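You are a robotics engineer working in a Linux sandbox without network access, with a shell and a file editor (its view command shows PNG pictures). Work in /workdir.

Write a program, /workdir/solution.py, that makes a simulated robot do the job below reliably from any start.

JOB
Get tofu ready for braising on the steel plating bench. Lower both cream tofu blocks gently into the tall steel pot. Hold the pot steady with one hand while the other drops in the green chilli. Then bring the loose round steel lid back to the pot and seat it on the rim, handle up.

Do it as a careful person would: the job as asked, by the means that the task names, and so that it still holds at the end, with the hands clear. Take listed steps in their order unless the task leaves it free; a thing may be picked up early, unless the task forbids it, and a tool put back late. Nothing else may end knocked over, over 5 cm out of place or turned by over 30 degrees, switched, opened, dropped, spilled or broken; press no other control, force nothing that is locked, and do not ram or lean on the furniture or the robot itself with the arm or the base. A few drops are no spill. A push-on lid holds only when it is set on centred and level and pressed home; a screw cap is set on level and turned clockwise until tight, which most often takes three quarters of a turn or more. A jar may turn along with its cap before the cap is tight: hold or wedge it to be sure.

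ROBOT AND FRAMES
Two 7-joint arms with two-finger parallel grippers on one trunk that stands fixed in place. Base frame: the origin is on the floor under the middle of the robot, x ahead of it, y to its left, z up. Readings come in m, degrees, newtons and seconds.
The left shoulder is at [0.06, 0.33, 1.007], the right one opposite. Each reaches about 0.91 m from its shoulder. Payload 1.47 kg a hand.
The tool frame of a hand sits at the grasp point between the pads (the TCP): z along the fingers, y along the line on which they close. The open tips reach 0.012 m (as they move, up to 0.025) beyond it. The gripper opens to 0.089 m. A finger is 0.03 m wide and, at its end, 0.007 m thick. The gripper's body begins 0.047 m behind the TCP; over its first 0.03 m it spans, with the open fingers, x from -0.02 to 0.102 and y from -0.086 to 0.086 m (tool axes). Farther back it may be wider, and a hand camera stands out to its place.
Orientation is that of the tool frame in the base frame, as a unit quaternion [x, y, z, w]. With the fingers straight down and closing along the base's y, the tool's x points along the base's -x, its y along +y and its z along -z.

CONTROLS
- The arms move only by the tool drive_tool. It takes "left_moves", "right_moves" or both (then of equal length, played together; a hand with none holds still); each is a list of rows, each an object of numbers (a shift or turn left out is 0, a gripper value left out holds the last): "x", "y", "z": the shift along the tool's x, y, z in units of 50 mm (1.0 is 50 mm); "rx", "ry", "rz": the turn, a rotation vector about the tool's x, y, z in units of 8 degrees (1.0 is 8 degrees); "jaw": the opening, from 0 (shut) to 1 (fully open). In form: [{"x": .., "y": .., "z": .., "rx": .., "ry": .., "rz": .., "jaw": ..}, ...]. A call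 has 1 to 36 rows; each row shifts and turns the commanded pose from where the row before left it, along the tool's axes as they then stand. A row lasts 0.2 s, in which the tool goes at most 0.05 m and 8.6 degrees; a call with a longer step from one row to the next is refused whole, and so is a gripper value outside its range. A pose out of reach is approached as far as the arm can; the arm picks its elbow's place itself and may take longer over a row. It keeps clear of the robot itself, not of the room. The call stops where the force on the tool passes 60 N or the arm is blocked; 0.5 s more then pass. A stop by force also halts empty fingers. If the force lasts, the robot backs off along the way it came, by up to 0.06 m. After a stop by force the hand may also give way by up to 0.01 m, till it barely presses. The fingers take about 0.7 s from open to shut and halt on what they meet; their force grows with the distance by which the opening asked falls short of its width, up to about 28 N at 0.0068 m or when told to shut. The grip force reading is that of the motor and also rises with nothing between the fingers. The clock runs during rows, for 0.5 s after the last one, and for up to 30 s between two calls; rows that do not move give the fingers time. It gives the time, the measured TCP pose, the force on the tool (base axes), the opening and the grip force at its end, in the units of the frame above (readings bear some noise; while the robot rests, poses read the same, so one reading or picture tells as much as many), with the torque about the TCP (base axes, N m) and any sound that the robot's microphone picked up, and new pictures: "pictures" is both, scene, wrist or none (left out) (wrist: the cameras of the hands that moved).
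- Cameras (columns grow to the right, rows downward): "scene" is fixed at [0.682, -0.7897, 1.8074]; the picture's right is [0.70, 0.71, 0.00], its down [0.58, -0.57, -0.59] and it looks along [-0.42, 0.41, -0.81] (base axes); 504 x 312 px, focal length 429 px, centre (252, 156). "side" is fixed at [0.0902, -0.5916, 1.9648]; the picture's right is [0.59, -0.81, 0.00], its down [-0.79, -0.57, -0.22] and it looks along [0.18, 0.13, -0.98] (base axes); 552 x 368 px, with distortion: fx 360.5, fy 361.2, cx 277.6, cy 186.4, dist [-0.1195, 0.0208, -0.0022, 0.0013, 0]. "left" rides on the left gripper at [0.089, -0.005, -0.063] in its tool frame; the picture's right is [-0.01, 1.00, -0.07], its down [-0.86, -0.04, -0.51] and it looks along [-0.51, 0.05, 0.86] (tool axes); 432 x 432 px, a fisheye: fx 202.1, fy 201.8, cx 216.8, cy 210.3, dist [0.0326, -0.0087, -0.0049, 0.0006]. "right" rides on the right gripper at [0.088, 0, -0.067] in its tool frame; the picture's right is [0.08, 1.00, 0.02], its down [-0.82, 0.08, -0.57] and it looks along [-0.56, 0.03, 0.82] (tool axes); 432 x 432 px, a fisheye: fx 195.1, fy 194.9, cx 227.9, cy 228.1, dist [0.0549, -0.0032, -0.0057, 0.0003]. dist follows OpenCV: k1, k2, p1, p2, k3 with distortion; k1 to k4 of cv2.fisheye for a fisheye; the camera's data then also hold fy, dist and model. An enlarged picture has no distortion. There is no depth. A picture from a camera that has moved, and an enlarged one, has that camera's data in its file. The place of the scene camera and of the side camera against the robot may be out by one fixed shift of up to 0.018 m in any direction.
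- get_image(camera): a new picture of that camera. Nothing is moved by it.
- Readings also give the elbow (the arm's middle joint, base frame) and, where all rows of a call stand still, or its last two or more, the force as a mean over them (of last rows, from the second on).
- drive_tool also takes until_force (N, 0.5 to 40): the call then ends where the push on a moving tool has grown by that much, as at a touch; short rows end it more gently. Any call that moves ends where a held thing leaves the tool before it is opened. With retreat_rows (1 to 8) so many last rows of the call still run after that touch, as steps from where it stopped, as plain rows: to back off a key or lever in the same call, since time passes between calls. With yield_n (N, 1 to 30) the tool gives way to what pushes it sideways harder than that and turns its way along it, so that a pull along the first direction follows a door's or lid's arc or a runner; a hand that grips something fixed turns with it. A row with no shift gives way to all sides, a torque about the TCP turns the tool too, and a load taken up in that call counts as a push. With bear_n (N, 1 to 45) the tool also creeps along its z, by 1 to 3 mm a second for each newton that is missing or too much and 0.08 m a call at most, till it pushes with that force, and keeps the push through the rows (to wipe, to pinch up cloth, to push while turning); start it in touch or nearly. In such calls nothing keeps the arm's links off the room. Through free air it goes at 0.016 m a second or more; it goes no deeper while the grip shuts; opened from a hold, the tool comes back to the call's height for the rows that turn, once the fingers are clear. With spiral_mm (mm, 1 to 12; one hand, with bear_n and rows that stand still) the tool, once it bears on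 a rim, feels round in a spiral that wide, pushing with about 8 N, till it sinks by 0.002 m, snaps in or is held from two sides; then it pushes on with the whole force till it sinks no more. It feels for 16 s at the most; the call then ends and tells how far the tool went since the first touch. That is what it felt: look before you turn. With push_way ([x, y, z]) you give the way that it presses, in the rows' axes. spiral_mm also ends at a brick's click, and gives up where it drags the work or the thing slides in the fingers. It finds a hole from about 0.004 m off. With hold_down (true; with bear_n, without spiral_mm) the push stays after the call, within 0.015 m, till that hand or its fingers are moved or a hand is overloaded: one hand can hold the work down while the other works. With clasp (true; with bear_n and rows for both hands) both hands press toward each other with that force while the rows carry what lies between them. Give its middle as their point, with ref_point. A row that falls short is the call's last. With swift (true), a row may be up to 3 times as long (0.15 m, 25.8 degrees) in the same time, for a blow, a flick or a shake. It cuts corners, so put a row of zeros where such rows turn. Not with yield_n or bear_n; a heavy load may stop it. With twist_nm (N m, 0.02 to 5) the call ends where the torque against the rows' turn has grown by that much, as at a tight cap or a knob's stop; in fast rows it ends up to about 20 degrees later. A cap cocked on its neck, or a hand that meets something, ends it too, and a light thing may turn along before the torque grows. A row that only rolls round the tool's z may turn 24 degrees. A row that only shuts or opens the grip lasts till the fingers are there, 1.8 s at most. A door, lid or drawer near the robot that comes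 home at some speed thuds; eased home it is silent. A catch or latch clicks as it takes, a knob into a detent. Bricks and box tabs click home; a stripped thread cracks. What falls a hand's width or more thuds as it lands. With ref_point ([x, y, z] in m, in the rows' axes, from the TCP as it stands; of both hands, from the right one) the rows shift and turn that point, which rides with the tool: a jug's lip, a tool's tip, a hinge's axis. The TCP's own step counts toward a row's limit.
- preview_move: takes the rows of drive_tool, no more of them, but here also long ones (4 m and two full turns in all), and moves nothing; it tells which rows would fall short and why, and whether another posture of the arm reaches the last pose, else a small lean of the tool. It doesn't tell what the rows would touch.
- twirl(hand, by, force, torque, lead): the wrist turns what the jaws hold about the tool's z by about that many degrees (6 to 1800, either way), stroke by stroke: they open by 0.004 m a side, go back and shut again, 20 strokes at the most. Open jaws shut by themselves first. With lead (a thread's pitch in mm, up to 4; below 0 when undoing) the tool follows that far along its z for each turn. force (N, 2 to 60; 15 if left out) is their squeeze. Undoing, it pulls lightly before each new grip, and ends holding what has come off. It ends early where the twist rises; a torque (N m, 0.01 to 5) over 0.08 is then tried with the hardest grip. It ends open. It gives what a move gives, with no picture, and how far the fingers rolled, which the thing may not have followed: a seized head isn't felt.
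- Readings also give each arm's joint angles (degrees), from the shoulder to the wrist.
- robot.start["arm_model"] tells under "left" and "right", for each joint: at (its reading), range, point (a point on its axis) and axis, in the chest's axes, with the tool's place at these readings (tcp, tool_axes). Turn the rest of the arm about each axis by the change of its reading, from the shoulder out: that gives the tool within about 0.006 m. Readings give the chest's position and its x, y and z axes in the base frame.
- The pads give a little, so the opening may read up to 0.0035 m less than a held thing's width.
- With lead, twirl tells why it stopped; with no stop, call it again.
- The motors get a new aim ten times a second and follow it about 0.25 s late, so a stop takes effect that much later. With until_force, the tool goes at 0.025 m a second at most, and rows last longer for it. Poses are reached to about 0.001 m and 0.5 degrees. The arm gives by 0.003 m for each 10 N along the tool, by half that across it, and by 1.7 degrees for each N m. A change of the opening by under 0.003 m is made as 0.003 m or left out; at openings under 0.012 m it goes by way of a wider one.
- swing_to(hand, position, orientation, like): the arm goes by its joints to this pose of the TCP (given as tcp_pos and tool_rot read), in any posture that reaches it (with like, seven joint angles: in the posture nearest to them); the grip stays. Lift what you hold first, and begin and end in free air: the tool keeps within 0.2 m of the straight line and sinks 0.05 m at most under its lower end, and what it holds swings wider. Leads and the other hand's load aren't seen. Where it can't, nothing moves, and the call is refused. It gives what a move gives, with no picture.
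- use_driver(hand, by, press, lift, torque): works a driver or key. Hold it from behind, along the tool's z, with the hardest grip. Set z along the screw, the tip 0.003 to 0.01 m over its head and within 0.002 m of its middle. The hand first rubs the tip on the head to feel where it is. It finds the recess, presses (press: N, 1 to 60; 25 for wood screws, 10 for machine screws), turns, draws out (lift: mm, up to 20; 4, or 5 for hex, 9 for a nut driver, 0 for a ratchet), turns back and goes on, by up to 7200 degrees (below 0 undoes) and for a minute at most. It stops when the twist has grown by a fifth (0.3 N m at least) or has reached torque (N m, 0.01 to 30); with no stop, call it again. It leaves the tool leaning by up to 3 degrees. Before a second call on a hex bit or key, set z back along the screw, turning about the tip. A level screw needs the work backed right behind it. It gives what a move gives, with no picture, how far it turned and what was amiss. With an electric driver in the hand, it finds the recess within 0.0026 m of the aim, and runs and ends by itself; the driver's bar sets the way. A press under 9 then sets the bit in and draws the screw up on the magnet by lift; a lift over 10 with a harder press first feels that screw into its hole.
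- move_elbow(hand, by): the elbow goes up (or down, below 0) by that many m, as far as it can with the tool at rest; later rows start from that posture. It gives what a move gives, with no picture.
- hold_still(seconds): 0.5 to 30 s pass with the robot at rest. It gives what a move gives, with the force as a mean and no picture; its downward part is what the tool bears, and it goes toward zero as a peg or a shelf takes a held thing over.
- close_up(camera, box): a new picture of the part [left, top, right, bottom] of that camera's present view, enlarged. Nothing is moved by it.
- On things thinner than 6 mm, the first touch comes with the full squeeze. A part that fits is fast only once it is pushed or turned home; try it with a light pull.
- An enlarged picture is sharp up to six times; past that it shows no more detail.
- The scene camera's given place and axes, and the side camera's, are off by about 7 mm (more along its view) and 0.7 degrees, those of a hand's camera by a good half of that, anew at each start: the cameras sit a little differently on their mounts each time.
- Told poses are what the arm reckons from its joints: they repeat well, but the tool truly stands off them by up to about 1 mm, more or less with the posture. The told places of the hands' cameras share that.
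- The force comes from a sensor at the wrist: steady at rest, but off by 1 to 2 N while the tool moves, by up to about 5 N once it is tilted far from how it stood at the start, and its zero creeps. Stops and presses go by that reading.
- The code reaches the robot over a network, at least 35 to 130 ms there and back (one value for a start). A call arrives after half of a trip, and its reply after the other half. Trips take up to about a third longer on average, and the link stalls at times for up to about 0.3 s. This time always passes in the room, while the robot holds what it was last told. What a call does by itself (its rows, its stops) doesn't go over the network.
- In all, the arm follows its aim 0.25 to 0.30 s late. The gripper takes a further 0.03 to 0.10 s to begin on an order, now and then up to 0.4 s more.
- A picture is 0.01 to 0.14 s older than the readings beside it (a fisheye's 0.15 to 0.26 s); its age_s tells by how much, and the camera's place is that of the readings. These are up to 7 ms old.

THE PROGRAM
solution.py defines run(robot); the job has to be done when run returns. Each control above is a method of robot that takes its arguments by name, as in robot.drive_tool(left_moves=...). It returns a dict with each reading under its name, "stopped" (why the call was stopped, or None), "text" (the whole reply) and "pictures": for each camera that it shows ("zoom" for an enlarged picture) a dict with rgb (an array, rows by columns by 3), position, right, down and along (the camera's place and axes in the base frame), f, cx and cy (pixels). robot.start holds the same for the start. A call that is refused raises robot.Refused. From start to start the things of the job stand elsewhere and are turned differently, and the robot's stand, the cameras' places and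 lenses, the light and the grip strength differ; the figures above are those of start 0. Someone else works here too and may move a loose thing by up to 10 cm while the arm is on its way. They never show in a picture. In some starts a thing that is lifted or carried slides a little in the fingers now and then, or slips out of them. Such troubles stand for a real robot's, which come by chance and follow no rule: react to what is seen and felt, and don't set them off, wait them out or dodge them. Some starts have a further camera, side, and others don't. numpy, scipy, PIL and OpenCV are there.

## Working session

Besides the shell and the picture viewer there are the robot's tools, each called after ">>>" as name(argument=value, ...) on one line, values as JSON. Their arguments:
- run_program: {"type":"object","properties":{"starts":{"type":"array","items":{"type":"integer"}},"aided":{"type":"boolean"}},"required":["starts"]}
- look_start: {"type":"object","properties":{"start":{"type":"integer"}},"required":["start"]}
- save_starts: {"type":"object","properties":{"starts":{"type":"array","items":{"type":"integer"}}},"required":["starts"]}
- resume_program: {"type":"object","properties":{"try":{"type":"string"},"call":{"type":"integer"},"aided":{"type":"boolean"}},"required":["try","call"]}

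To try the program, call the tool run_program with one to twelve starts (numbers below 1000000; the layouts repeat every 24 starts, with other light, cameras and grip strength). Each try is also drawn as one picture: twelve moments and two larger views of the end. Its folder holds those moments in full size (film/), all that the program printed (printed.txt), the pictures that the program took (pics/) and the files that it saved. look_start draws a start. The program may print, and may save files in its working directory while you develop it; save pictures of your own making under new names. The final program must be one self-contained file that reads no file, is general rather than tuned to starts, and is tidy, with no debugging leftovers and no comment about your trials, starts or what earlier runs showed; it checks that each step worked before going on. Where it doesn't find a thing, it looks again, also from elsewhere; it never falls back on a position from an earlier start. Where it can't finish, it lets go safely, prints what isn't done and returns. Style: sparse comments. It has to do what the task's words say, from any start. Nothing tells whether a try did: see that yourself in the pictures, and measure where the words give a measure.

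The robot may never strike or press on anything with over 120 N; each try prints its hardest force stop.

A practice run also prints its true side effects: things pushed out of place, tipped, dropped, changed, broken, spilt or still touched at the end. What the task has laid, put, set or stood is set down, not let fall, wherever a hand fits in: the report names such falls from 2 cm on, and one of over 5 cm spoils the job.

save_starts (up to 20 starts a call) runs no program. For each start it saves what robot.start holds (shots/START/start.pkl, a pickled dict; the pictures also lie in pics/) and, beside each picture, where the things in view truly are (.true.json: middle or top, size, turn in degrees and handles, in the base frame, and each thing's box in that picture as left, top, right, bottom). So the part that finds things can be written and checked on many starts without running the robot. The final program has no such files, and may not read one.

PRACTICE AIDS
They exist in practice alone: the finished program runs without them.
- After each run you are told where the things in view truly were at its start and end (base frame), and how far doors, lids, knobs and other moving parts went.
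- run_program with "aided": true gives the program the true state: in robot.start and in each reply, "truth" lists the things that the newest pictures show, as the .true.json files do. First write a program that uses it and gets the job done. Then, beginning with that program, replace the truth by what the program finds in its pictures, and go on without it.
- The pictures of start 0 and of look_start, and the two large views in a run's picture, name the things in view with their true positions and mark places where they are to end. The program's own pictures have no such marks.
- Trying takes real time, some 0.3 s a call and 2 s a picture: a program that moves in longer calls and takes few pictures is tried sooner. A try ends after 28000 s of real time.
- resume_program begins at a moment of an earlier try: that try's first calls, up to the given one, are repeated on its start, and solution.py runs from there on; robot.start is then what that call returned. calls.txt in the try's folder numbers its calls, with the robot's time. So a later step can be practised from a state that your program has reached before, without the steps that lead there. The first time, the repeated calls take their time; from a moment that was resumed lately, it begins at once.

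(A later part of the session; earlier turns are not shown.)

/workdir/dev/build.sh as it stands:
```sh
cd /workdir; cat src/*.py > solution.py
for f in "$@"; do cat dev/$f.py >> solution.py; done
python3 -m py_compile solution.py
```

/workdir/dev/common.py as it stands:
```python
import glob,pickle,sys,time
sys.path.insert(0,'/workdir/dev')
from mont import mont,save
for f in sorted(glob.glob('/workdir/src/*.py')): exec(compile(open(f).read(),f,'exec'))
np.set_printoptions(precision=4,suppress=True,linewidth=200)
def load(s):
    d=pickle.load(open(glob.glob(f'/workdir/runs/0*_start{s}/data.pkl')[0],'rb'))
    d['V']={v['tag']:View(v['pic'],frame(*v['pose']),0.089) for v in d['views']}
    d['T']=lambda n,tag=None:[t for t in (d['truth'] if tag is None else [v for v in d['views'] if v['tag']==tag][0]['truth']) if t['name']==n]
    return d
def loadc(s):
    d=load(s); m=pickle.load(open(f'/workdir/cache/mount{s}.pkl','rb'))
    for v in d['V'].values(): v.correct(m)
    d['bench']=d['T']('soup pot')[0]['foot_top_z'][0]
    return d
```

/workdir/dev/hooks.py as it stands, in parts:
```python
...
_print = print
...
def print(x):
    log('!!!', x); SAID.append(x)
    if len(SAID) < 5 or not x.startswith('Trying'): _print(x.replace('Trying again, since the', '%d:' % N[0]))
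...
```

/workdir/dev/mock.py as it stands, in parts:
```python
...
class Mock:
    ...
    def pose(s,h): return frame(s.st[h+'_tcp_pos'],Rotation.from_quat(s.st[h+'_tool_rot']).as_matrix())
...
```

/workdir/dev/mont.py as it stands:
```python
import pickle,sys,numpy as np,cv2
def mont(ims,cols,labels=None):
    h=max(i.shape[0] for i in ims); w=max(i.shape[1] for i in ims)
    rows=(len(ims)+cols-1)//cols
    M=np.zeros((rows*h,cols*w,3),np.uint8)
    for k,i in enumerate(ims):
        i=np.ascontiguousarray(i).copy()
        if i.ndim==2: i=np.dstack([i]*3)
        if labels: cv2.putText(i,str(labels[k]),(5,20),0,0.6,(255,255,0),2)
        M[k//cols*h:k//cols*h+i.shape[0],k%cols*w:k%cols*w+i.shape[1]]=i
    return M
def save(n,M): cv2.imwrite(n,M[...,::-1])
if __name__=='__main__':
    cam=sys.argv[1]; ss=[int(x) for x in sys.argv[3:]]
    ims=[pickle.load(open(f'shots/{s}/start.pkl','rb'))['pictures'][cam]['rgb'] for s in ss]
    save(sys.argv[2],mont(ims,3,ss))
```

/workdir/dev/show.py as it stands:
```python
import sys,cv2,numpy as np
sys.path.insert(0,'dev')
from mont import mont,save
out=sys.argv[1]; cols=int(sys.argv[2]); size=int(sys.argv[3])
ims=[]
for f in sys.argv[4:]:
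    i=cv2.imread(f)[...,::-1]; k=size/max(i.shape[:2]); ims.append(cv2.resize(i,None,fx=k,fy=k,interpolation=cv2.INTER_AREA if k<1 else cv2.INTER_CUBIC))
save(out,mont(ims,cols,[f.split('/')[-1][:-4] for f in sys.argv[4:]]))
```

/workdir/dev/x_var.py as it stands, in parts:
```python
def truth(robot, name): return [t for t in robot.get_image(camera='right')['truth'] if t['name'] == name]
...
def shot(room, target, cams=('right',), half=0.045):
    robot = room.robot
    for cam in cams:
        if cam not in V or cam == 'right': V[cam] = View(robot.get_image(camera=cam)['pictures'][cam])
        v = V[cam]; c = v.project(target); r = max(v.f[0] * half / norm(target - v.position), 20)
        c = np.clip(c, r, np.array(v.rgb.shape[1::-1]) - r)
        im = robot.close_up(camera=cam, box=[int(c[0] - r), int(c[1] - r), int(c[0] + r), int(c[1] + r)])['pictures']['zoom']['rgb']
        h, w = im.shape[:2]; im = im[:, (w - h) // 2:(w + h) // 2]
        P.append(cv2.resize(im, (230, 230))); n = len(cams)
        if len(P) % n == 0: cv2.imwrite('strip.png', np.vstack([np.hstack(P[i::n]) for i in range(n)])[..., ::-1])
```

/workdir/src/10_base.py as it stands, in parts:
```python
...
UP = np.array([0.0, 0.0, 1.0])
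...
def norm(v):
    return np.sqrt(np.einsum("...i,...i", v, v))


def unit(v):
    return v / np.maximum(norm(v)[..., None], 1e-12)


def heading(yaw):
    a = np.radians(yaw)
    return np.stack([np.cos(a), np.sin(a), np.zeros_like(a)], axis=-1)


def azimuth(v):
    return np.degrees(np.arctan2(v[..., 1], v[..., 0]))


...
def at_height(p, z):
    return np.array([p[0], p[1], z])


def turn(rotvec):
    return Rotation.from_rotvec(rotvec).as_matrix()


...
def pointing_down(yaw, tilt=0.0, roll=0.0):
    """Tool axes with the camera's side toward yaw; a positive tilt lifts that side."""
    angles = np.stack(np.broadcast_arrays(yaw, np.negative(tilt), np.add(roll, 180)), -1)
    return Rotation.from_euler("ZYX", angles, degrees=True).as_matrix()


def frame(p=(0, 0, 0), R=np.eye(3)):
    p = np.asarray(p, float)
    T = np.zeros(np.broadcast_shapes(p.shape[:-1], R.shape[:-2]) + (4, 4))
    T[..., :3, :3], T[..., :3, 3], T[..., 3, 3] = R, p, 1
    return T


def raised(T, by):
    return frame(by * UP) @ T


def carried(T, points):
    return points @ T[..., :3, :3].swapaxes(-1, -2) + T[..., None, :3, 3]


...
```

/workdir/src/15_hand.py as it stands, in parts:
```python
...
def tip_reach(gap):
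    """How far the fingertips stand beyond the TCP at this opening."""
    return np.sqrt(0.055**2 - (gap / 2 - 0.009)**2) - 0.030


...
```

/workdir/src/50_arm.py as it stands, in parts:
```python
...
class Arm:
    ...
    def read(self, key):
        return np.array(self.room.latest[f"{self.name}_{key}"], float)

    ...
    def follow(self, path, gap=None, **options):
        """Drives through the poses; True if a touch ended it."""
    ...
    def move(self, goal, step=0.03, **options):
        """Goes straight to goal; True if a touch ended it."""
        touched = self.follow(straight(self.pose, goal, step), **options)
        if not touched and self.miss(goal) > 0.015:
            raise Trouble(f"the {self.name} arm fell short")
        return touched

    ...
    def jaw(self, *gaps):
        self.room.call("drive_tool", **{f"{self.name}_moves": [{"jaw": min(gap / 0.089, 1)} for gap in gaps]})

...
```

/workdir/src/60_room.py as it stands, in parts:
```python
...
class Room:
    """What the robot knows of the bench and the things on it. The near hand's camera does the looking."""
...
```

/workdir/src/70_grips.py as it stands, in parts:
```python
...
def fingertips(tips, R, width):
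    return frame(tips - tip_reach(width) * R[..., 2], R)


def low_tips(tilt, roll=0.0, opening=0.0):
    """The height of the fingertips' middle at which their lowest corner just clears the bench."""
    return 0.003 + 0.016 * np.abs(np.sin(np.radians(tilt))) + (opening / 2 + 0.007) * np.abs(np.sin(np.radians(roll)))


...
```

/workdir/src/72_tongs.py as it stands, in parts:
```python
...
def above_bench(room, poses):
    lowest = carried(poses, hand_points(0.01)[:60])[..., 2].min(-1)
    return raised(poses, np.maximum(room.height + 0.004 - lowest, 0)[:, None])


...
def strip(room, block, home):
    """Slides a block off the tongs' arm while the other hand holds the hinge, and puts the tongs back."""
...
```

```bash
cd /workdir; grep -l "'y'" dev/x*.py; grep -n -B8 -A10 "'y'" $(grep -l "'y'" dev/x*.py | head -1) | cut -c1-220; sed -n 14,24p runs/048_start132/log.txt | cut -c1-200; grep -n -A8 "^def pointing_down\|^def straight\|^def tip_reach" src/1*.py | cut -c1-170
```

```text
13 37s jaw l[0.4825, -0.0133, 0.915] F[0.8, 0.3, 0.0] g17.9/28.3 q[15, 55, -1, 71, 63, 115, -28] 
14 38s push_off/jaw r[0.493, -0.0906, 0.9108] F[-0.1, -0.6, 0.1] g10.1/0.0 q[-4, 12, 20, 116, 36, 61, -113] 
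15 40s push_off/move r[0.4906, -0.0848, 0.8923] F[-0.2, -0.4, 0.3] g10.1/0.1 q[-3, 14, 20, 118, 37, 58, -114] 
16 44s push_off/move r[0.5164, -0.1612, 0.872] F[-8.1, 21.2, 12.8] g11.3/3.3 q[-9, 18, 16, 115, 33, 62, -122] 
17 46s push_off/move r[0.523, -0.1831, 0.8752] F[-15.1, 38.9, 15.9] g11.3/3.8 q[-11, 19, 15, 113, 32, 65, -123] 
18 47s push_off/move r[0.5227, -0.1811, 0.876] F[-4.3, 8.5, 5.3] g10.9/2.6 q[-11, 19, 16, 112, 32, 65, -124] the force on the tool passed its limit at 66 N (the readings are from after the stop)
19 49s push_off/move r[0.5299, -0.1975, 0.8714] F[-19.0, 41.3, 25.5] g11.3/3.0 q[-12, 20, 15, 111, 31, 66, -125] 
20 50s push_off/move r[0.529, -0.1945, 0.8728] F[-4.5, 8.2, 6.0] g10.9/2.0 q[-12, 20, 15, 110, 31, 67, -125] the force on the tool passed its limit at 65 N (the readings are from after the stop)
21 53s push_off/move r[0.5355, -0.2133, 0.87] F[-20.7, 46.1, 25.4] g11.3/4.0 q[-13, 22, 15, 109, 30, 68, -127] 
22 54s push_off/jaw r[0.5334, -0.2154, 0.869] F[-28.1, 41.9, 26.8] g32.8/0.0 q[-13, 21, 14, 109, 30, 68, -127] 
23 61s regrip/feel/move r[0.5197, -0.1463, 0.8925] F[-0.1, -0.6, 0.3] g35.9/0.0 q[-8, 15, 17, 115, 34, 61, -116] TOUCH
src/10_base.py:71:def pointing_down(yaw, tilt=0.0, roll=0.0):
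src/10_base.py-72-    """Tool axes with the camera's side toward yaw; a positive tilt lifts that side."""
src/10_base.py-73-    angles = np.stack(np.broadcast_arrays(yaw, np.negative(tilt), np.add(roll, 180)), -1)
src/10_base.py-74-    return Rotation.from_euler("ZYX", angles, degrees=True).as_matrix()
src/10_base.py-75-
src/10_base.py-76-
src/10_base.py-77-def frame(p=(0, 0, 0), R=np.eye(3)):
src/10_base.py-78-    p = np.asarray(p, float)
src/10_base.py-79-    T = np.zeros(np.broadcast_shapes(p.shape[:-1], R.shape[:-2]) + (4, 4))
--
src/10_base.py:92:def straight(start, goal, step):
src/10_base.py-93-    twist = rotvec(start[:3, :3].T @ goal[:3, :3])
src/10_base.py-94-    shift = goal[:3, 3] - start[:3, 3]
src/10_base.py-95-    share = np.linspace(0, 1, int(max(norm(shift), 0.2 * norm(twist)) / step) + 2)[1:, None]
src/10_base.py-96-    return frame(start[:3, 3] + share * shift, start[:3, :3] @ turn(share * twist))
src/10_base.py-97-
src/10_base.py-98-
src/10_base.py-99-def xyz(x, y, z):
src/10_base.py-100-    return np.stack(np.broadcast_arrays(x, y, z), -1).astype(float)
--
src/15_hand.py:4:def tip_reach(gap):
src/15_hand.py-5-    """How far the fingertips stand beyond the TCP at this opening."""
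src/15_hand.py-6-    return np.sqrt(0.055**2 - (gap / 2 - 0.009)**2) - 0.030
src/15_hand.py-7-
src/15_hand.py-8-
src/15_hand.py-9-def hand_boxes(gap):
src/15_hand.py-10-    """The hand as boxes in tool axes: pads, fingers, knuckles, body, then camera and fittings."""
src/15_hand.py-11-    g, tip = gap / 2, tip_reach(gap)
src/15_hand.py-12-    knuckle = 0.057 + 0.35 * gap
```

```bash
cd /workdir; ls runs/049_start3 runs/049_start3/pics | tr '\n' ' '; cat runs/049_start3/printed.txt; cat runs/050_start3/printed.txt;  cat runs/051_start3/printed.txt; python3 -c "
from PIL import Image
print(Image.open('runs/049_start3/strip.png').size)"; cat dev/t_tongs3.py | head -30
```

```text
runs/049_start3: calls.txt film film.png log.txt pics printed.txt rec.pkl solution.py strip.png  runs/049_start3/pics: 163_right.json 163_right.png 164_right.json 164_right.png 165_zoom.json 165_zoom.png 168_right.json 168_right.png 170_right.json 170_right.png 172_right.json 172_right.png 174_right.json 174_right.png 175_right.json 175_right.png 176_zoom.json 176_zoom.png 178_right.json 178_right.png 181_right.json 181_right.png 182_right.json 182_right.png 183_zoom.json 183_zoom.png 185_right.json 185_right.png 187_right.json 187_right.png 188_right.json 188_right.png 189_zoom.json 189_zoom.png 191_right.json 191_right.png 193_right.json 193_right.png 194_right.json 194_right.png 195_zoom.json 195_zoom.png 198_right.json 198_right.png 199_right.json 199_right.png 200_zoom.json 200_zoom.png 340:[1,0](230,-8,20) 305:[0,0](230,-8,21) 296:[0,0](230,-8,21) 288:[0,0](230,-8,21) 280:[-2,0](228,-10,22) 271:[-4,1](223,-10,22) 259:[-2,1](208,-9,21) 250:[-2,0](200,-8,21) 239:[-1,1](190,-9,21) 232:[-4,0](185,-9,24) 222:[-7,0](176,-7,27) 297:[0,0](183,-8,25)
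block in arm frame [ 0.005 -0.007  0.001] [139. -19.   6.]
grip 270 -10 0.006 1.2
21:1 18:1 33:1 42:1 66:1 76:1 65:1 95:-0
189:[3,0,0]/20 198:[6,-1,1]/20 207:[11,-1,2]/21 217:[16,1,2]/21 229:[17,0,1]/21 240:[16,0,2]/21 248:[19,1,3]/21 263:[13,1,3]/22 270:[16,0,2]/22 284:[20,1,0]/22
landed -0.025 -0.005 sides [84. 49. 64. 67.] top 0.874
(1380, 230)
from common import *
ims=[];L=[]
for s in range(120,144):
    d=loadc(s); w=pickle.load(open(f'../cache/world{s-120}.pkl','rb')); pot=Pot(**w['pot']); tongs=Tongs(**w['tongs']); B=[Block(**b) for b in w['blocks'][:2]]
    b=min(B,key=lambda b:tongs.distance(b.middle))
    tag=min([k for k in d['V'] if 'zoom' in k],key=lambda k:norm((d['V'][k].position-b.foot)[:2])); v=d['V'][tag]
    tongs.foot[2]=b.foot[2]=d['bench']
    tongs,sc=find(tongs,[d['V'][tag[:-5]],v],tongs.foot,0.06,pot,1)[0]; b,sb=fit(b,[v],pot)
    g=np.arange(-0.09,0.09,0.0008); A,Bq=np.meshgrid(g,-g)
    P=b.foot+0.015*UP+A[...,None]*heading(tongs.yaw)+Bq[...,None]*heading(tongs.yaw+90)
    im=v.sample(v.rgb,v.project(P)).copy()
    im[np.abs(b.distance(P))<0.0004]=(0,0,255); im[np.abs(tongs.distance(P))<0.0004]=(0,255,0)
    dep,side,e=skewer(tongs,b)
    ims.append(im);L.append('%d d%.0f e%.0f %.1f %.1f'%(s-120,dep*1000,e*1000,sc,sb))
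save('../v/a.png',mont(ims,6,L))
```

View /workdir/runs/049_start3/strip.png

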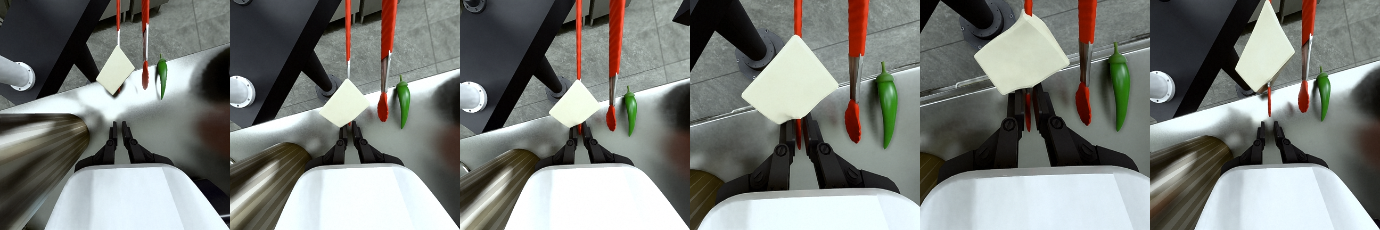

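```bash
cd /workdir
cat > dev/x_res.py <<'E'

import os
START = int(os.getcwd().split('start')[-1])
def _run(robot):
    room = Room(robot); near, far = room.near, room.far
    hold = near.pose
    r = pickle.load(open('/workdir/runs/%s_start%d/rec.pkl' % ('040' if START < 100 else '048', START), 'rb'))
    room.height = r['bench']['height']
    if START == 3:
        end = next(path[-1] for name, q, path, _ in r['follows'] if name == 'right' and norm(path[-1][:3,3]-[0.51,-0.197,0.85]) < 0.01)
        along = unit((end - hold)[:3, 3]); x0 = 0.292 - norm((end - hold)[:3, 3])
    else:
        F = r['follows']; i = next(i for i in range(2, len(F)) if F[i - 1][0] == 'left' and F[i][0] == 'right')
        d = (F[i + 1][2][-1] - F[i][2][-1])[:3, 3]; along = unit(d); x0 = 0.22 - norm(d)
    up = unit(UP - along * along[2]); tilt = np.degrees(np.arcsin(hold[:3, 0] @ up))
    tip = hold[:3, 3] + tip_reach(0.004) * hold[:3, 2]
    origin = hold[:3, 3] - x0 * along + ((tip - hold[:3, 3]) @ up - low_tips(tilt) + 0.015) * up
    A = frame(origin, np.c_[along, np.cross(up, along), up])
    def block():
        t = min(truth(robot, 'tofu block'), key=lambda t: norm(np.array(t['centre']) - carried(A, np.array([[0.24, 0, 0]]))[0]))
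        return carried(inv(A), np.array([t['centre']]))[0], t
    room.A, room.block, room.x0 = A, block, x0
    variant(room, hold, A)
    c, t = block(); k = np.array(t['corners'])
    _print('end', (1000 * c).round(), 'sides', (1000 * norm(k - np.roll(k, 1, 0))).round(), 'top %.3f' % (t['top_z'] - room.height))
E
cat > dev/x_v.py <<'E'

def variant(room, hold, A):
    near, far = room.near, room.far; F = []
    near.jaw(0.03); near.move(raised(hold, 0.11))
    far.move(raised(far.pose, 0.035), 0.01); A[2, 3] += 0.035
    c, t = room.block(); _print('block', (1000 * c).round(), (1000 * carried(inv(A), np.c_[np.array(t['corners'])[:, :2], [t['top_z']] * 4])[:, :2]).round().astype(int).tolist())
    s = np.sign(c[1]); R = pointing_down(azimuth(hold[:3, 0]), 25)
    def at(z): return fingertips(carried(A, np.array([[c[0] + 0.004, s * 0.026, z]]))[0], R, 0.004)
    near.follow([at(0.06)], 0.004); near.move(at(0.025)); rest = near.read('ft_force')
    for z in np.arange(0.017, -0.03, -0.007):
        near.move(at(z), 0.004); F.append('%.0f:%s' % (1000 * z, ((near.read('ft_force') - rest) @ A[:3, :3]).round(1).tolist()))
        if len(F) % 2: shot(room, carried(A, c[None])[0], ('right', 'left'), 0.06)
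    near.move(at(0.07)); shot(room, carried(A, c[None])[0], ('right', 'left'), 0.06)
    _print(' '.join(F).replace(', ', ','))
E
sed -i "s/if cam not in V or cam == 'right': V\[cam\]/if True: V[cam]/" dev/x_var.py
bash dev/build.sh hooks x_var x_res x_v
```

```text
(no output)
```

>>> resume_program(try="048_start132", call=13, aided=true)

```text
start 132: the program ran to its end; ended at 55 s after 35 calls; force stops 0; side effects: tongs was pushed out of place; tongs is still touched; tongs/arm is still touched; picture: runs/052_start132/film.png
truly, at the start (base frame, m): tofu block middle [0.508, -0.411, 0.844]; soup pot middle [0.401, -0.507, 0.919], turned -47.0 degrees; tofu block middle [0.612, -0.323, 0.845]; chilli middle [0.673, -0.225, 0.839], turned -160.0 degrees; pot lid middle [0.1, -0.675, 0.849], turned -179.0 degrees
truly, at the end (base frame, m): tofu block middle [0.508, -0.411, 0.844]; soup pot middle [0.401, -0.507, 0.919], turned -47.0 degrees; tofu block middle [0.496, -0.156, 0.893]; chilli middle [0.673, -0.225, 0.839], turned -160.0 degrees; pot lid middle [0.1, -0.675, 0.849], turned -179.0 degrees; tongs middle [0.528, -0.086, 0.924], turned -64.0 degrees; side plate middle [0.751, -0.065, 0.864], turned 169.0 degrees; side plate middle [0.751, -0.065, 0.853], turned -50.0 degrees; side plate middle [0.752, -0.065, 0.842], turned 164.0 degrees; induction plate heat dial middle [0.618, -0.539, 0.866], turned to 210.0 degrees (shut 210.0, open 0.0); rice bowl middle [0.893, 0.053, 0.867], turned -26.0 degrees; rice bowl middle [0.893, 0.053, 0.853], turned 174.0 degrees; sizzle board middle [0.939, -0.177, 0.937], turned 169.0 degrees; sizzle board middle [0.938, -0.177, 0.913], turned 169.0 degrees; rice bowl middle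 [0.404, -0.426, 0.627], turned -127.0 degrees; sizzle board middle [0.938, -0.178, 0.889], turned 169.0 degrees
truly, parts that move: induction plate heat dial turns from 210 (shut) to 0 (open) degrees: 210 at the start, 210 to 210 on the way, 210 at the end
block [198. -21.  -4.] [[193, -64], [229, -36], [191, 20], [152, -8]]
17:[-0.1,0.2,-0.1] 10:[0.3,-0.1,0.8] 3:[0.4,-0.3,1.9] -4:[0.4,-0.5,2.8] -11:[-0.2,-1.4,3.3] -18:[-0.0,-1.9,3.2] -25:[-0.6,-2.2,3.6]
end [196. -18. -17.] sides [67. 47. 76. 51.] top 0.100
```

View /workdir/runs/052_start132/strip.png

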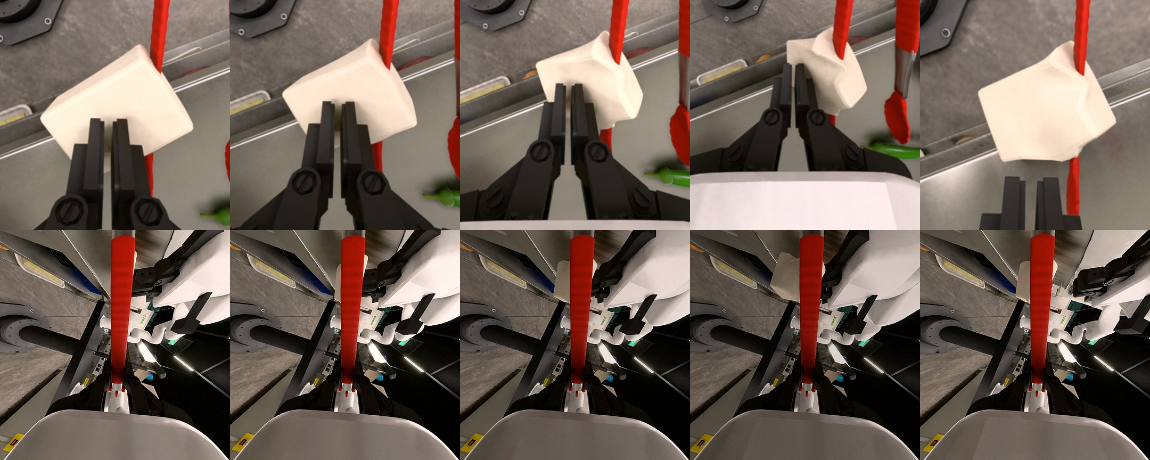

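```bash
cd /workdir; ls runs/052_start132/pics/*zoom.png | tr '\n' ' '; cd dev; python3 show.py ../v/a.png 2 430 $(ls ../runs/052_start132/pics/*zoom.png | sed -n '5p;9p')
```

```text
runs/052_start132/pics/029_zoom.png runs/052_start132/pics/031_zoom.png runs/052_start132/pics/035_zoom.png runs/052_start132/pics/037_zoom.png runs/052_start132/pics/042_zoom.png runs/052_start132/pics/044_zoom.png runs/052_start132/pics/048_zoom.png runs/052_start132/pics/050_zoom.png runs/052_start132/pics/053_zoom.png runs/052_start132/pics/055_zoom.png 
```

View /workdir/v/a.png

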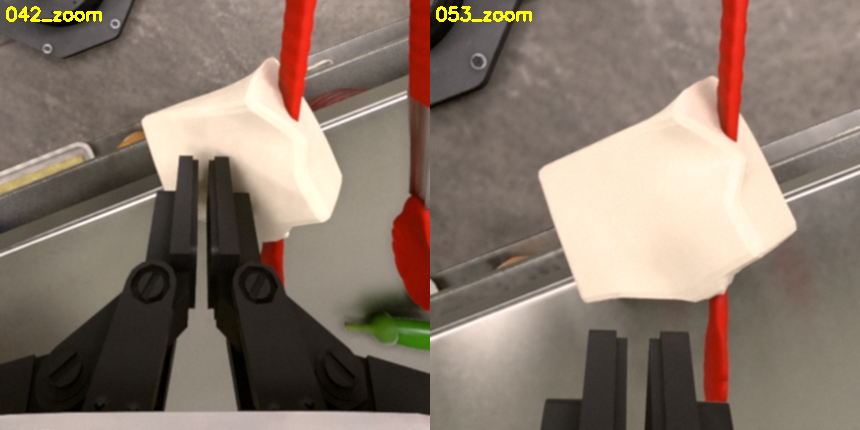

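```bash
cd /workdir; cat > dev/x_v.py <<'E'

def variant(room, hold, A):
    near, far = room.near, room.far; F = []
    near.jaw(0.03); near.move(raised(hold, 0.12))
    far.move(raised(far.pose, 0.045), 0.01); A[2, 3] += 0.045
    c, t = room.block(); _print('block', (1000 * c).round())
    s = np.sign(c[1]); R = turn(-s * np.radians(20) * A[:3, 0]) @ pointing_down(azimuth(hold[:3, 0]), 25)
    def at(y, z): return fingertips(carried(A, np.array([[c[0] + 0.004, s * y / 1000, z / 1000]]))[0], R, 0.004)
    near.follow([at(28, 60)], 0.004); near.move(at(28, 25)); rest = near.read('ft_force')
    for y, z in [(28, -5), (24, -22), (14, -30), (4, -36), (0, -42)]:
        near.move(at(y, z), 0.006); F.append('%d:%s' % (z, ((near.read('ft_force') - rest) @ A[:3, :3]).round(1).tolist()))
        shot(room, carried(A, c[None])[0], ('right',), 0.06)
    near.move(at(35, -30)); near.move(at(35, 50)); shot(room, carried(A, c[None])[0], ('right',), 0.06)
    _print(' '.join(F).replace(', ', ','))
E
bash dev/build.sh hooks x_var x_res x_v
```

```text
(no output)
```

>>> resume_program(try="048_start132", call=13, aided=true)

```text
start 132: the program ran to its end; ended at 54 s after 26 calls; force stops 0; side effects: tongs was pushed out of place; tongs is still touched; tongs/arm is still touched; picture: runs/053_start132/film.png
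truly, at the start (base frame, m): tofu block middle [0.508, -0.411, 0.844]; soup pot middle [0.401, -0.507, 0.919], turned -47.0 degrees; tofu block middle [0.612, -0.323, 0.845]; chilli middle [0.673, -0.225, 0.839], turned -160.0 degrees; pot lid middle [0.1, -0.675, 0.849], turned -179.0 degrees
truly, at the end (base frame, m): tofu block middle [0.508, -0.411, 0.844]; soup pot middle [0.401, -0.507, 0.919], turned -47.0 degrees; tofu block middle [0.518, -0.145, 0.898]; chilli middle [0.673, -0.225, 0.839], turned -160.0 degrees; pot lid middle [0.1, -0.675, 0.849], turned -179.0 degrees; tongs middle [0.536, -0.078, 0.935], turned -57.0 degrees; side plate middle [0.751, -0.065, 0.864], turned 169.0 degrees; side plate middle [0.751, -0.065, 0.853], turned -50.0 degrees; side plate middle [0.752, -0.065, 0.842], turned 164.0 degrees; induction plate heat dial middle [0.618, -0.539, 0.866], turned to 210.0 degrees (shut 210.0, open 0.0); rice bowl middle [0.404, -0.427, 0.641], turned -9.0 degrees; rice bowl middle [0.893, 0.053, 0.867], turned -26.0 degrees; rice bowl middle [0.893, 0.053, 0.853], turned 174.0 degrees; rice bowl middle [0.404, -0.426, 0.627], turned -127.0 degrees; rice bowl middle [0.404, -0.427, 0.613], turned -150.0 degrees
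truly, parts that move: induction plate heat dial turns from 210 (shut) to 0 (open) degrees: 210 at the start, 210 to 210 on the way, 210 at the end
block [198. -21.  -3.]
-5:[0.7,-1.1,2.4] -22:[0.1,-2.5,3.1] -30:[-0.5,-3.3,3.1] -36:[-0.4,-3.4,3.0] -42:[-0.8,-2.9,0.8]
end [194.   7. -23.] sides [47. 77. 49. 68.] top 0.112
```

View /workdir/runs/053_start132/strip.png

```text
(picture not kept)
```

```bash
cd /workdir; grep -v truth runs/050_start3/log.txt | cut -c1-100 | sed 's/q\[.*//' | head -32; python3 -c "
from PIL import Image
print(Image.open('runs/050_start3/strip.png').size)"
```

```text
1 262s jaw r[0.432, -0.0888, 0.9008] F[0.1, 0.3, 0.0] g19.9/0.1 
2 263s move r[0.4486, -0.1095, 0.9435] F[-0.4, 0.6, 0.2] g19.9/0.1 
3 264s move r[0.5012, -0.1817, 0.9489] F[-0.1, 0.4, 0.2] g19.9/0.0 
4 272s run r[0.4712, -0.154, 0.923] F[0.0, 0.1, 0.1] g76.3/0.0 
5 276s move r[0.4718, -0.1486, 0.8638] F[0.0, 0.2, 0.1] g76.3/0.1 
6 277s jaw r[0.472, -0.1486, 0.8641] F[0.2, -0.2, 0.5] g61.9/4.2 
7 278s jaw r[0.4712, -0.1488, 0.8644] F[0.6, 0.1, 0.4] g62.3/3.4 
8 280s jaw r[0.4713, -0.1489, 0.8645] F[0.6, 0.1, 0.4] g61.2/4.0 
9 282s jaw r[0.4716, -0.1491, 0.8646] F[0.5, 0.0, 0.3] g61.6/3.3 
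10 284s jaw r[0.4717, -0.1493, 0.8647] F[0.7, 0.2, 0.3] g60.9/3.0 
11 285s jaw r[0.471, -0.1494, 0.8638] F[0.5, 0.2, 0.4] g57.0/5.8 
12 286s run r[0.4717, -0.1504, 0.8669] F[0.0, 0.3, -0.8] g57.0/5.0 
13 288s move r[0.4796, -0.1602, 0.8625] F[-0.3, 1.4, 0.0] g57.0/6.1 
14 289s move r[0.4806, -0.1624, 0.8614] F[0.2, 1.7, -0.6] g57.0/6.1 
15 290s move r[0.4816, -0.164, 0.8609] F[-0.2, 1.6, -0.4] g57.0/5.6 
16 292s move r[0.483, -0.1653, 0.8601] F[-0.5, 2.0, -0.1] g57.0/5.3 
17 293s move r[0.4831, -0.1665, 0.8602] F[-0.1, 2.0, -0.6] g57.0/5.7 
18 295s run r[0.474, -0.1612, 0.8617] F[-0.1, -1.5, 0.4] g57.0/6.4 
19 296s move r[0.4769, -0.1645, 0.86] F[-1.0, 0.5, 0.3] g56.7/5.4 
20 297s move r[0.4777, -0.1656, 0.8593] F[-0.3, 1.1, 0.5] g57.0/5.2 
21 299s run r[0.4796, -0.1537, 0.8633] F[0.5, 0.5, -1.0] g56.7/4.9 
22 301s move r[0.4825, -0.1583, 0.861] F[0.0, 0.9, -1.0] g56.7/5.0 
23 302s move r[0.4856, -0.1626, 0.8598] F[0.7, 0.2, -1.1] g56.7/4.8 
24 304s move r[0.4895, -0.1687, 0.8577] F[0.4, 0.9, -0.8] g56.3/4.0 
25 305s move r[0.4916, -0.1711, 0.8573] F[0.2, 1.5, -0.6] g56.3/3.1 
26 306s move r[0.4931, -0.1739, 0.8559] F[-0.1, 1.6, 0.2] g56.0/2.9 
27 308s run r[0.4856, -0.1695, 0.8632] F[-0.3, -2.8, 1.3] g56.3/3.9 
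28 310s move r[0.4986, -0.1823, 0.8567] F[-0.3, 1.3, 0.3] g55.6/1.6 
29 312s run r[0.4853, -0.1745, 0.852] F[1.8, 0.5, 0.5] g56.0/2.5 
30 314s move r[0.4907, -0.1852, 0.8489] F[0.4, 1.4, 0.5] g56.0/1.5 
31 316s move r[0.5016, -0.2055, 0.8447] F[0.3, -0.3, 1.2] g58.8/0.0 
32 317s move r[0.5017, -0.2051, 0.8445] F[0.6, -0.2, 2.6] g58.8/0.2 
(920, 230)
```

```bash
cd /workdir; cat >> dev/x_res.py <<'E'
class Fork:
    def __init__(s, room, hold, A):
        s.room, s.near, s.A, s.hold, s.F = room, room.near, A, hold, []
        s.tilt = np.degrees(np.arcsin(hold[:3, 0] @ A[:3, 2]))
        s.near.jaw(0.012); s.rest = s.near.read('ft_force')
    def at(s, x, depth=0, yaw=0, roll=0, y=0, tilt=None, gap=12):
        """x: where the fingers' middle crosses the arm's axis; depth: tips below the axis (mm)"""
        R = turn([np.radians(roll), 0, 0]) @ pointing_down(180 + yaw, s.tilt if tilt is None else tilt)
        s.off = (depth / 1000 - tip_reach(gap / 1000))
        return above_bench(s.room, (s.A @ frame(np.array([x, y, 0]) / 1000 + s.off * R[:, 2], R))[None])[0]
    @property
    def x(s):
        T = inv(s.A) @ s.near.pose
        return 1000 * (T[0, 3] - T[2, 3] * T[0, 2] / T[2, 2])
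    @property
    def f(s): return (s.near.read('ft_force') - s.rest) @ s.A[:3, :3] * [-1, 1, 1]
    def note(s, tag='', block=False):
        s.F.append('%s%.0f:%s' % (tag, s.x, ','.join('%.0f' % v for v in s.f)) + ('(%.0f)' % (1000 * s.room.block()[0][0]) if block else ''))
    def done(s):
        _print(' '.join(s.F)); near = s.near; near.jaw(0.036)
        with contextlib.suppress(Trouble): near.move(raised(near.pose, 0.08), 0.02)
        c = carried(s.A, s.room.block()[0][None])[0]; R = pointing_down(azimuth(s.hold[:3, 0]), 15)
        with contextlib.suppress(Trouble): near.follow([frame(c + 0.25 * UP - R @ [0.088, 0, -0.065], R)])
        shot(s.room, c, half=0.065)
E
cat > dev/x_v.py <<'E'

def variant(room, hold, A):
    k = Fork(room, hold, A); near = room.near
    ways = dict(s=dict(depth=6), d=dict(depth=25, tilt=0), yp=dict(depth=15, yaw=35, gap=30, tilt=5), ym=dict(depth=15, yaw=-35, gap=30, tilt=5),
                rp=dict(depth=15, roll=25, gap=22, tilt=5), rm=dict(depth=15, roll=-25, gap=22, tilt=5))
    x = k.x
    for name, way in list(ways.items()) * 2:
        gap = way.get('gap', 12) / 1000
        near.move(k.at(x, **way), 0.02, gap=max(gap, near.gap)); near.jaw(gap)
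        stalled = near.move(k.at(290, **way), 0.005, until_force=8); k.note(name, True)
        if not stalled: break
        x = k.x - 22
        near.move(k.at(x, **way))
    k.done()
E
bash dev/build.sh hooks x_var x_res x_v
```

```text
(no output)
```

>>> resume_program(try="048_start132", call=13, aided=true)

```text
start 132: the program ran to its end; ended at 116 s after 68 calls; force stops 0; side effects: tongs was pushed out of place; tongs is still touched; tongs/arm is still touched; picture: runs/054_start132/film.png
truly, at the start (base frame, m): tofu block middle [0.508, -0.411, 0.844]; soup pot middle [0.401, -0.507, 0.919], turned -47.0 degrees; tofu block middle [0.612, -0.323, 0.845]; chilli middle [0.673, -0.225, 0.839], turned -160.0 degrees; pot lid middle [0.1, -0.675, 0.849], turned -179.0 degrees
truly, at the end (base frame, m): tofu block middle [0.508, -0.411, 0.844]; soup pot middle [0.401, -0.507, 0.919], turned -47.0 degrees; tofu block middle [0.51, -0.197, 0.857]; chilli middle [0.673, -0.225, 0.839], turned -160.0 degrees; pot lid middle [0.1, -0.675, 0.849], turned -179.0 degrees; tongs middle [0.537, -0.112, 0.883], turned -61.0 degrees; side plate middle [0.751, -0.065, 0.864], turned 169.0 degrees; side plate middle [0.751, -0.065, 0.853], turned -50.0 degrees; side plate middle [0.752, -0.065, 0.842], turned 164.0 degrees; induction plate heat dial middle [0.618, -0.539, 0.866], turned to 210.0 degrees (shut 210.0, open 0.0); rice bowl middle [0.893, 0.053, 0.867], turned -26.0 degrees; rice bowl middle [0.893, 0.053, 0.853], turned 174.0 degrees; sizzle board middle [0.939, -0.177, 0.937], turned 169.0 degrees; sizzle board middle [0.938, -0.177, 0.913], turned 169.0 degrees; rice bowl middle [0.404, -0.427, 0.641],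 turned -9.0 degrees; sizzle board middle [0.938, -0.178, 0.889], turned 169.0 degrees
truly, parts that move: induction plate heat dial turns from 210 (shut) to 0 (open) degrees: 210 at the start, 210 to 210 on the way, 210 at the end
s165:4,-1,0(211) d170:4,0,-1(216) yp161:3,0,0(215) ym177:3,-0,1(217) rp180:4,-1,-1(225) rm184:4,-1,0(227) s185:4,-0,1(229) d189:4,0,-0(234) yp183:4,-0,-0(237) ym192:4,0,1(234) rp197:4,-1,-0(242) rm201:4,-1,0(244)
end [238. -18.  -6.] sides [72. 47. 72. 41.] top 0.056
```

```bash
cd /workdir; sed -i 's/list(ways.items()) \* 2/list(ways.items()) * 4/; s/until_force=8); k.note(name, True)/until_force=11); k.note(name, name[-1] == "m")/' dev/x_v.py; bash dev/build.sh hooks x_var x_res x_v
```

```text
(no output)
```

>>> resume_program(try="048_start132", call=13, aided=true)

```text
start 132: the program ran to its end; ended at 100 s after 42 calls; force stops 0; side effects: tongs was pushed out of place; tongs is still touched; tongs/arm is still touched; tofu is still touched; picture: runs/055_start132/film.png
truly, at the start (base frame, m): tofu block middle [0.508, -0.411, 0.844]; soup pot middle [0.401, -0.507, 0.919], turned -47.0 degrees; tofu block middle [0.612, -0.323, 0.845]; chilli middle [0.673, -0.225, 0.839], turned -160.0 degrees; pot lid middle [0.1, -0.675, 0.849], turned -179.0 degrees
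truly, at the end (base frame, m): tofu block middle [0.508, -0.411, 0.844]; soup pot middle [0.401, -0.507, 0.919], turned -47.0 degrees; tofu block middle [0.508, -0.204, 0.855]; chilli middle [0.673, -0.225, 0.839], turned -160.0 degrees; pot lid middle [0.1, -0.675, 0.849], turned -179.0 degrees; tongs middle [0.536, -0.116, 0.882], turned -61.0 degrees; side plate middle [0.751, -0.065, 0.864], turned 169.0 degrees; side plate middle [0.751, -0.065, 0.853], turned -50.0 degrees; side plate middle [0.752, -0.065, 0.842], turned 164.0 degrees; rice bowl middle [0.404, -0.427, 0.641], turned -9.0 degrees; rice bowl middle [0.404, -0.426, 0.627], turned -127.0 degrees; induction plate heat dial middle [0.618, -0.539, 0.866], turned to 210.0 degrees (shut 210.0, open 0.0); rice bowl middle [0.404, -0.427, 0.613], turned -150.0 degrees; rice bowl middle [0.404, -0.426, 0.599], turned -98.0 degrees; rice bowl middle [0.404, -0.427, 0.585], turned 58.0 degrees; rice bowl middle [0.893, 0.053, 0.867], turned -26.0 degrees
truly, parts that move: induction plate heat dial turns from 210 (shut) to 0 (open) degrees: 210 at the start, 210 to 210 on the way, 210 at the end
<run_path>.Dropped: the right hand lost what it held
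```

```bash
cd /workdir; cat >> dev/x_res.py <<'E'
    def go(s, goal, step=0.03, **k):
        for _ in range(3):
            try: return s.near.move(goal, step, **k)
            except Dropped: s.F.append('L')
            except Trouble as e: s.F.append(str(e)[-25:]); return True
E
sed -i 's/near.move(/k.go(/g' dev/x_v.py; bash dev/build.sh hooks x_var x_res x_v
```

```text
(no output)
```

>>> resume_program(try="048_start132", call=13, aided=true)

```text
start 132: the program ran to its end; ended at 198 s after 115 calls; force stops 0; side effects: tongs was pushed out of place; tongs is still touched; tongs/arm is still touched; picture: runs/056_start132/film.png
truly, at the start (base frame, m): tofu block middle [0.508, -0.411, 0.844]; soup pot middle [0.401, -0.507, 0.919], turned -47.0 degrees; tofu block middle [0.612, -0.323, 0.845]; chilli middle [0.673, -0.225, 0.839], turned -160.0 degrees; pot lid middle [0.1, -0.675, 0.849], turned -179.0 degrees
truly, at the end (base frame, m): tofu block middle [0.508, -0.411, 0.844]; soup pot middle [0.401, -0.507, 0.919], turned -47.0 degrees; tofu block middle [0.528, -0.254, 0.853]; chilli middle [0.683, -0.248, 0.838], turned -153.0 degrees; pot lid middle [0.1, -0.675, 0.849], turned -179.0 degrees; tongs middle [0.551, -0.165, 0.878], turned -58.0 degrees; side plate middle [0.751, -0.065, 0.864], turned 169.0 degrees; side plate middle [0.751, -0.065, 0.853], turned -50.0 degrees; side plate middle [0.752, -0.065, 0.842], turned 164.0 degrees; induction plate heat dial middle [0.618, -0.539, 0.866], turned to 210.0 degrees (shut 210.0, open 0.0); rice bowl middle [0.404, -0.427, 0.641], turned -9.0 degrees; induction plate middle [0.794, -0.62, 0.862], turned -139.0 degrees; sizzle plate middle [0.807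, -0.636, 0.912], turned 131.0 degrees; sizzle board middle [0.939, -0.177, 0.937], turned 169.0 degrees; sizzle board middle [0.938, -0.177, 0.913], turned 169.0 degrees; rice bowl middle [0.893, 0.053, 0.867], turned -26.0 degrees
truly, parts that move: induction plate heat dial turns from 210 (shut) to 0 (open) degrees: 210 at the start, 210 to 210 on the way, 210 at the end
s173:5,-1,1 d178:4,0,-1 yp176:4,-0,0 ym187:4,-1,1(226) rp193:5,-1,-0 rm197:4,-0,-0(238) s199:5,-1,2 d201:4,-0,-0 yp198:4,-0,1 L ym208:4,-1,0(247) rp214:5,-1,-0 rm218:4,-1,0(260) s218:5,-1,2 d224:4,-0,-1 yp220:4,-1,0 L ym230:3,-1,1(267) rp236:5,-0,0 rm240:5,-1,1(282) s238:5,-1,2 d245:4,-0,-1 yp242:4,-0,0 L ym253:3,-1,0(291) rp257:5,-1,1 rm262:5,-1,1(305)
end [296. -19.   6.] sides [72. 47. 75. 39.] top 0.051
```

View /workdir/runs/056_start132/strip.png

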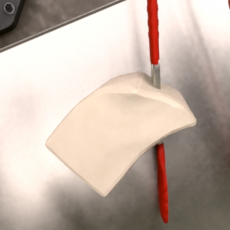

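```bash
cd /workdir; cat > dev/x_v.py <<'E'

def variant(room, hold, A):
    k = Fork(room, hold, A); near = room.near
    def mark(tag): k.F.append('%s%s' % (tag, (1000 * room.block()[0]).round().astype(int).tolist()))
    mark('0'); x0 = k.x
    k.go(k.at(x0, -30)); near.jaw(0.004)
    for x in (172, 200):
        k.go(k.at(x, -30, y=-16, tilt=0, gap=4))
        for depth, y in [(-4, -16), (-10, -16), (-10, -5), (-10, 5), (-10, 16), (-4, 16), (-10, 16), (-10, 0), (-10, -16)]:
            k.go(k.at(x, depth, y=y, tilt=0, gap=4), 0.004); k.note()
        k.go(k.at(x, -30, y=-16, tilt=0, gap=4)); mark('w')
    shot(room, carried(A, np.array([[0.19, 0, 0]]))[0], half=0.06)
    near.jaw(0.014); k.go(k.at(188, -30, tilt=0))
    for depth in (-8, -2, 4): k.go(k.at(188, depth, tilt=0), 0.003); k.note()
    mark('p'); k.go(k.at(188, -35, tilt=0)); shot(room, carried(A, np.array([[0.19, 0, 0]]))[0], half=0.06)
    k.go(k.at(x0, -35, tilt=10)); k.go(k.at(x0, 22, tilt=10))
    for x in range(160, 290, 10):
        k.go(k.at(x, 22, tilt=10), 0.005); k.note()
        if k.f[0] > 35: break
    k.done()
E
bash dev/build.sh hooks x_var x_res x_v
```

```text
(no output)
```

>>> resume_program(try="048_start132", call=13, aided=true)

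```text
start 132: the program ran to its end; ended at 92 s after 56 calls; force stops 0; side effects: tongs was pushed out of place; tongs is still touched; tongs/arm is still touched; picture: runs/057_start132/film.png
truly, at the start (base frame, m): tofu block middle [0.508, -0.411, 0.844]; soup pot middle [0.401, -0.507, 0.919], turned -47.0 degrees; tofu block middle [0.612, -0.323, 0.845]; chilli middle [0.673, -0.225, 0.839], turned -160.0 degrees; pot lid middle [0.1, -0.675, 0.849], turned -179.0 degrees
truly, at the end (base frame, m): tofu block middle [0.508, -0.411, 0.844]; soup pot middle [0.401, -0.507, 0.919], turned -47.0 degrees; tofu block middle [0.509, -0.187, 0.855]; chilli middle [0.673, -0.225, 0.839], turned -160.0 degrees; pot lid middle [0.1, -0.675, 0.849], turned -179.0 degrees; tongs middle [0.536, -0.099, 0.884], turned -61.0 degrees; side plate middle [0.751, -0.065, 0.864], turned 169.0 degrees; side plate middle [0.751, -0.065, 0.853], turned -50.0 degrees; side plate middle [0.752, -0.065, 0.842], turned 164.0 degrees; induction plate heat dial middle [0.618, -0.539, 0.866], turned to 210.0 degrees (shut 210.0, open 0.0); rice bowl middle [0.893, 0.053, 0.867], turned -26.0 degrees; rice bowl middle [0.893, 0.053, 0.853], turned 174.0 degrees; sizzle board middle [0.939, -0.177, 0.937], turned 169.0 degrees; sizzle board middle [0.938, -0.177, 0.913], turned 169.0 degrees; sizzle board middle [0.938, -0.178, 0.889], turned 169.0 degrees; rice bowl middle [0.404, -0.427, 0.641], turned -9.0 degrees
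truly, parts that move: induction plate heat dial turns from 210 (shut) to 0 (open) degrees: 210 at the start, 210 to 210 on the way, 210 at the end
0[198, -21, -5] 172:1,-1,2 172:0,-0,1 172:-0,-0,0 171:0,-0,0 172:0,-0,0 171:-0,0,1 173:0,0,-0 172:0,0,0 172:0,0,-0 w[199, -21, -6] 201:0,-0,3 201:-0,0,0 199:-0,-0,0 200:0,-0,0 200:0,0,0 200:-0,1,2 200:0,0,1 200:0,0,0 199:-0,0,0 w[198, -21, -6] 188:0,0,1 188:0,0,3 188:1,-1,11 p[198, -21, -15] 157:4,-0,0 168:7,-1,1 177:11,-2,1 186:16,-2,1 194:24,-1,2 206:29,-1,3 217:33,-1,5 222:44,-3,7
end [229. -15. -11.] sides [72. 48. 73. 40.] top 0.054
```

View /workdir/runs/057_start132/strip.png

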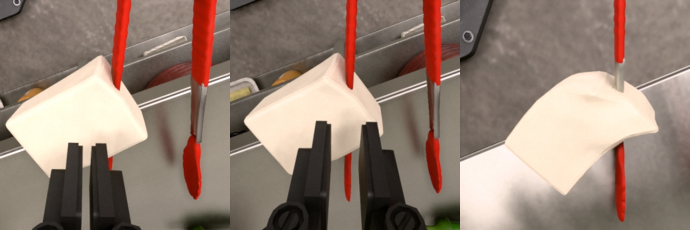

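```bash
cd /workdir; tail -2 runs/057_start132/calls.txt | cut -c1-100; cat > dev/x_v.py <<'E'

def _run(robot):
    room = Room(robot); near = room.near
    c = np.array([0.525, -0.185, 0.86]); yaw = azimuth(near.pose[:3, 0])
    for a, d, z in [(0, 0.17, 1.01), (35, 0.17, 1.01)]:
        R = pointing_down(yaw + a, 45)
        with contextlib.suppress(Trouble): near.move(frame(at_height(c - d * heading(yaw + a), z) - R @ [0.088, 0, -0.065], R))
        shot(room, c, half=0.04)
    shot(room, c, ('scene',), half=0.06)
E
bash dev/build.sh hooks x_var x_v
```

```text
68 91.7 s close_up
69 91.8 s get_image
```

>>> resume_program(try="057_start132", call=66)

```text
start 132: the program ran to its end; ended at 97 s after 8 calls; force stops 0; side effects: tongs was pushed out of place; tongs is still touched; tongs/arm is still touched; picture: runs/058_start132/film.png
truly, at the start (base frame, m): tofu block middle [0.508, -0.411, 0.844]; soup pot middle [0.401, -0.507, 0.919], turned -47.0 degrees; tofu block middle [0.612, -0.323, 0.845]; chilli middle [0.673, -0.225, 0.839], turned -160.0 degrees; pot lid middle [0.1, -0.675, 0.849], turned -179.0 degrees
truly, at the end (base frame, m): tofu block middle [0.508, -0.411, 0.844]; soup pot middle [0.402, -0.507, 0.919], turned -47.0 degrees; tofu block middle [0.509, -0.187, 0.855]; chilli middle [0.673, -0.225, 0.839], turned -160.0 degrees; pot lid middle [0.1, -0.675, 0.849], turned -179.0 degrees; tongs middle [0.536, -0.099, 0.883], turned -61.0 degrees; induction plate heat dial middle [0.618, -0.539, 0.866], turned to 210.0 degrees (shut 210.0, open 0.0); side plate middle [0.751, -0.065, 0.864], turned 169.0 degrees; side plate middle [0.751, -0.065, 0.853], turned -50.0 degrees; side plate middle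 [0.752, -0.065, 0.842], turned 164.0 degrees; sizzle board middle [0.938, -0.177, 0.913], turned 169.0 degrees; sizzle board middle [0.938, -0.178, 0.889], turned 169.0 degrees; sizzle board middle [0.939, -0.177, 0.937], turned 169.0 degrees; sizzle board middle [0.938, -0.178, 0.865], turned 169.0 degrees; sizzle board middle [0.938, -0.177, 0.841], turned 169.0 degrees; induction plate middle [0.794, -0.62, 0.862], turned -139.0 degrees
truly, parts that move: induction plate heat dial turns from 210 (shut) to 0 (open) degrees: 210 at the start, 210 to 210 on the way, 210 at the end
```

```bash
cd /workdir/dev; python3 - <<'E'
import glob, cv2, numpy as np
ims=[]
for f in sorted(glob.glob('../runs/058_start132/pics/*zoom.png'))[:2]:
    im=cv2.imread(f).astype(float); im=255*(im/255)**3
    ims.append(cv2.resize(im.astype('u1'),(420,420)))
cv2.imwrite('../v/a.png',np.hstack(ims))
E
```

```text
(no output)
```

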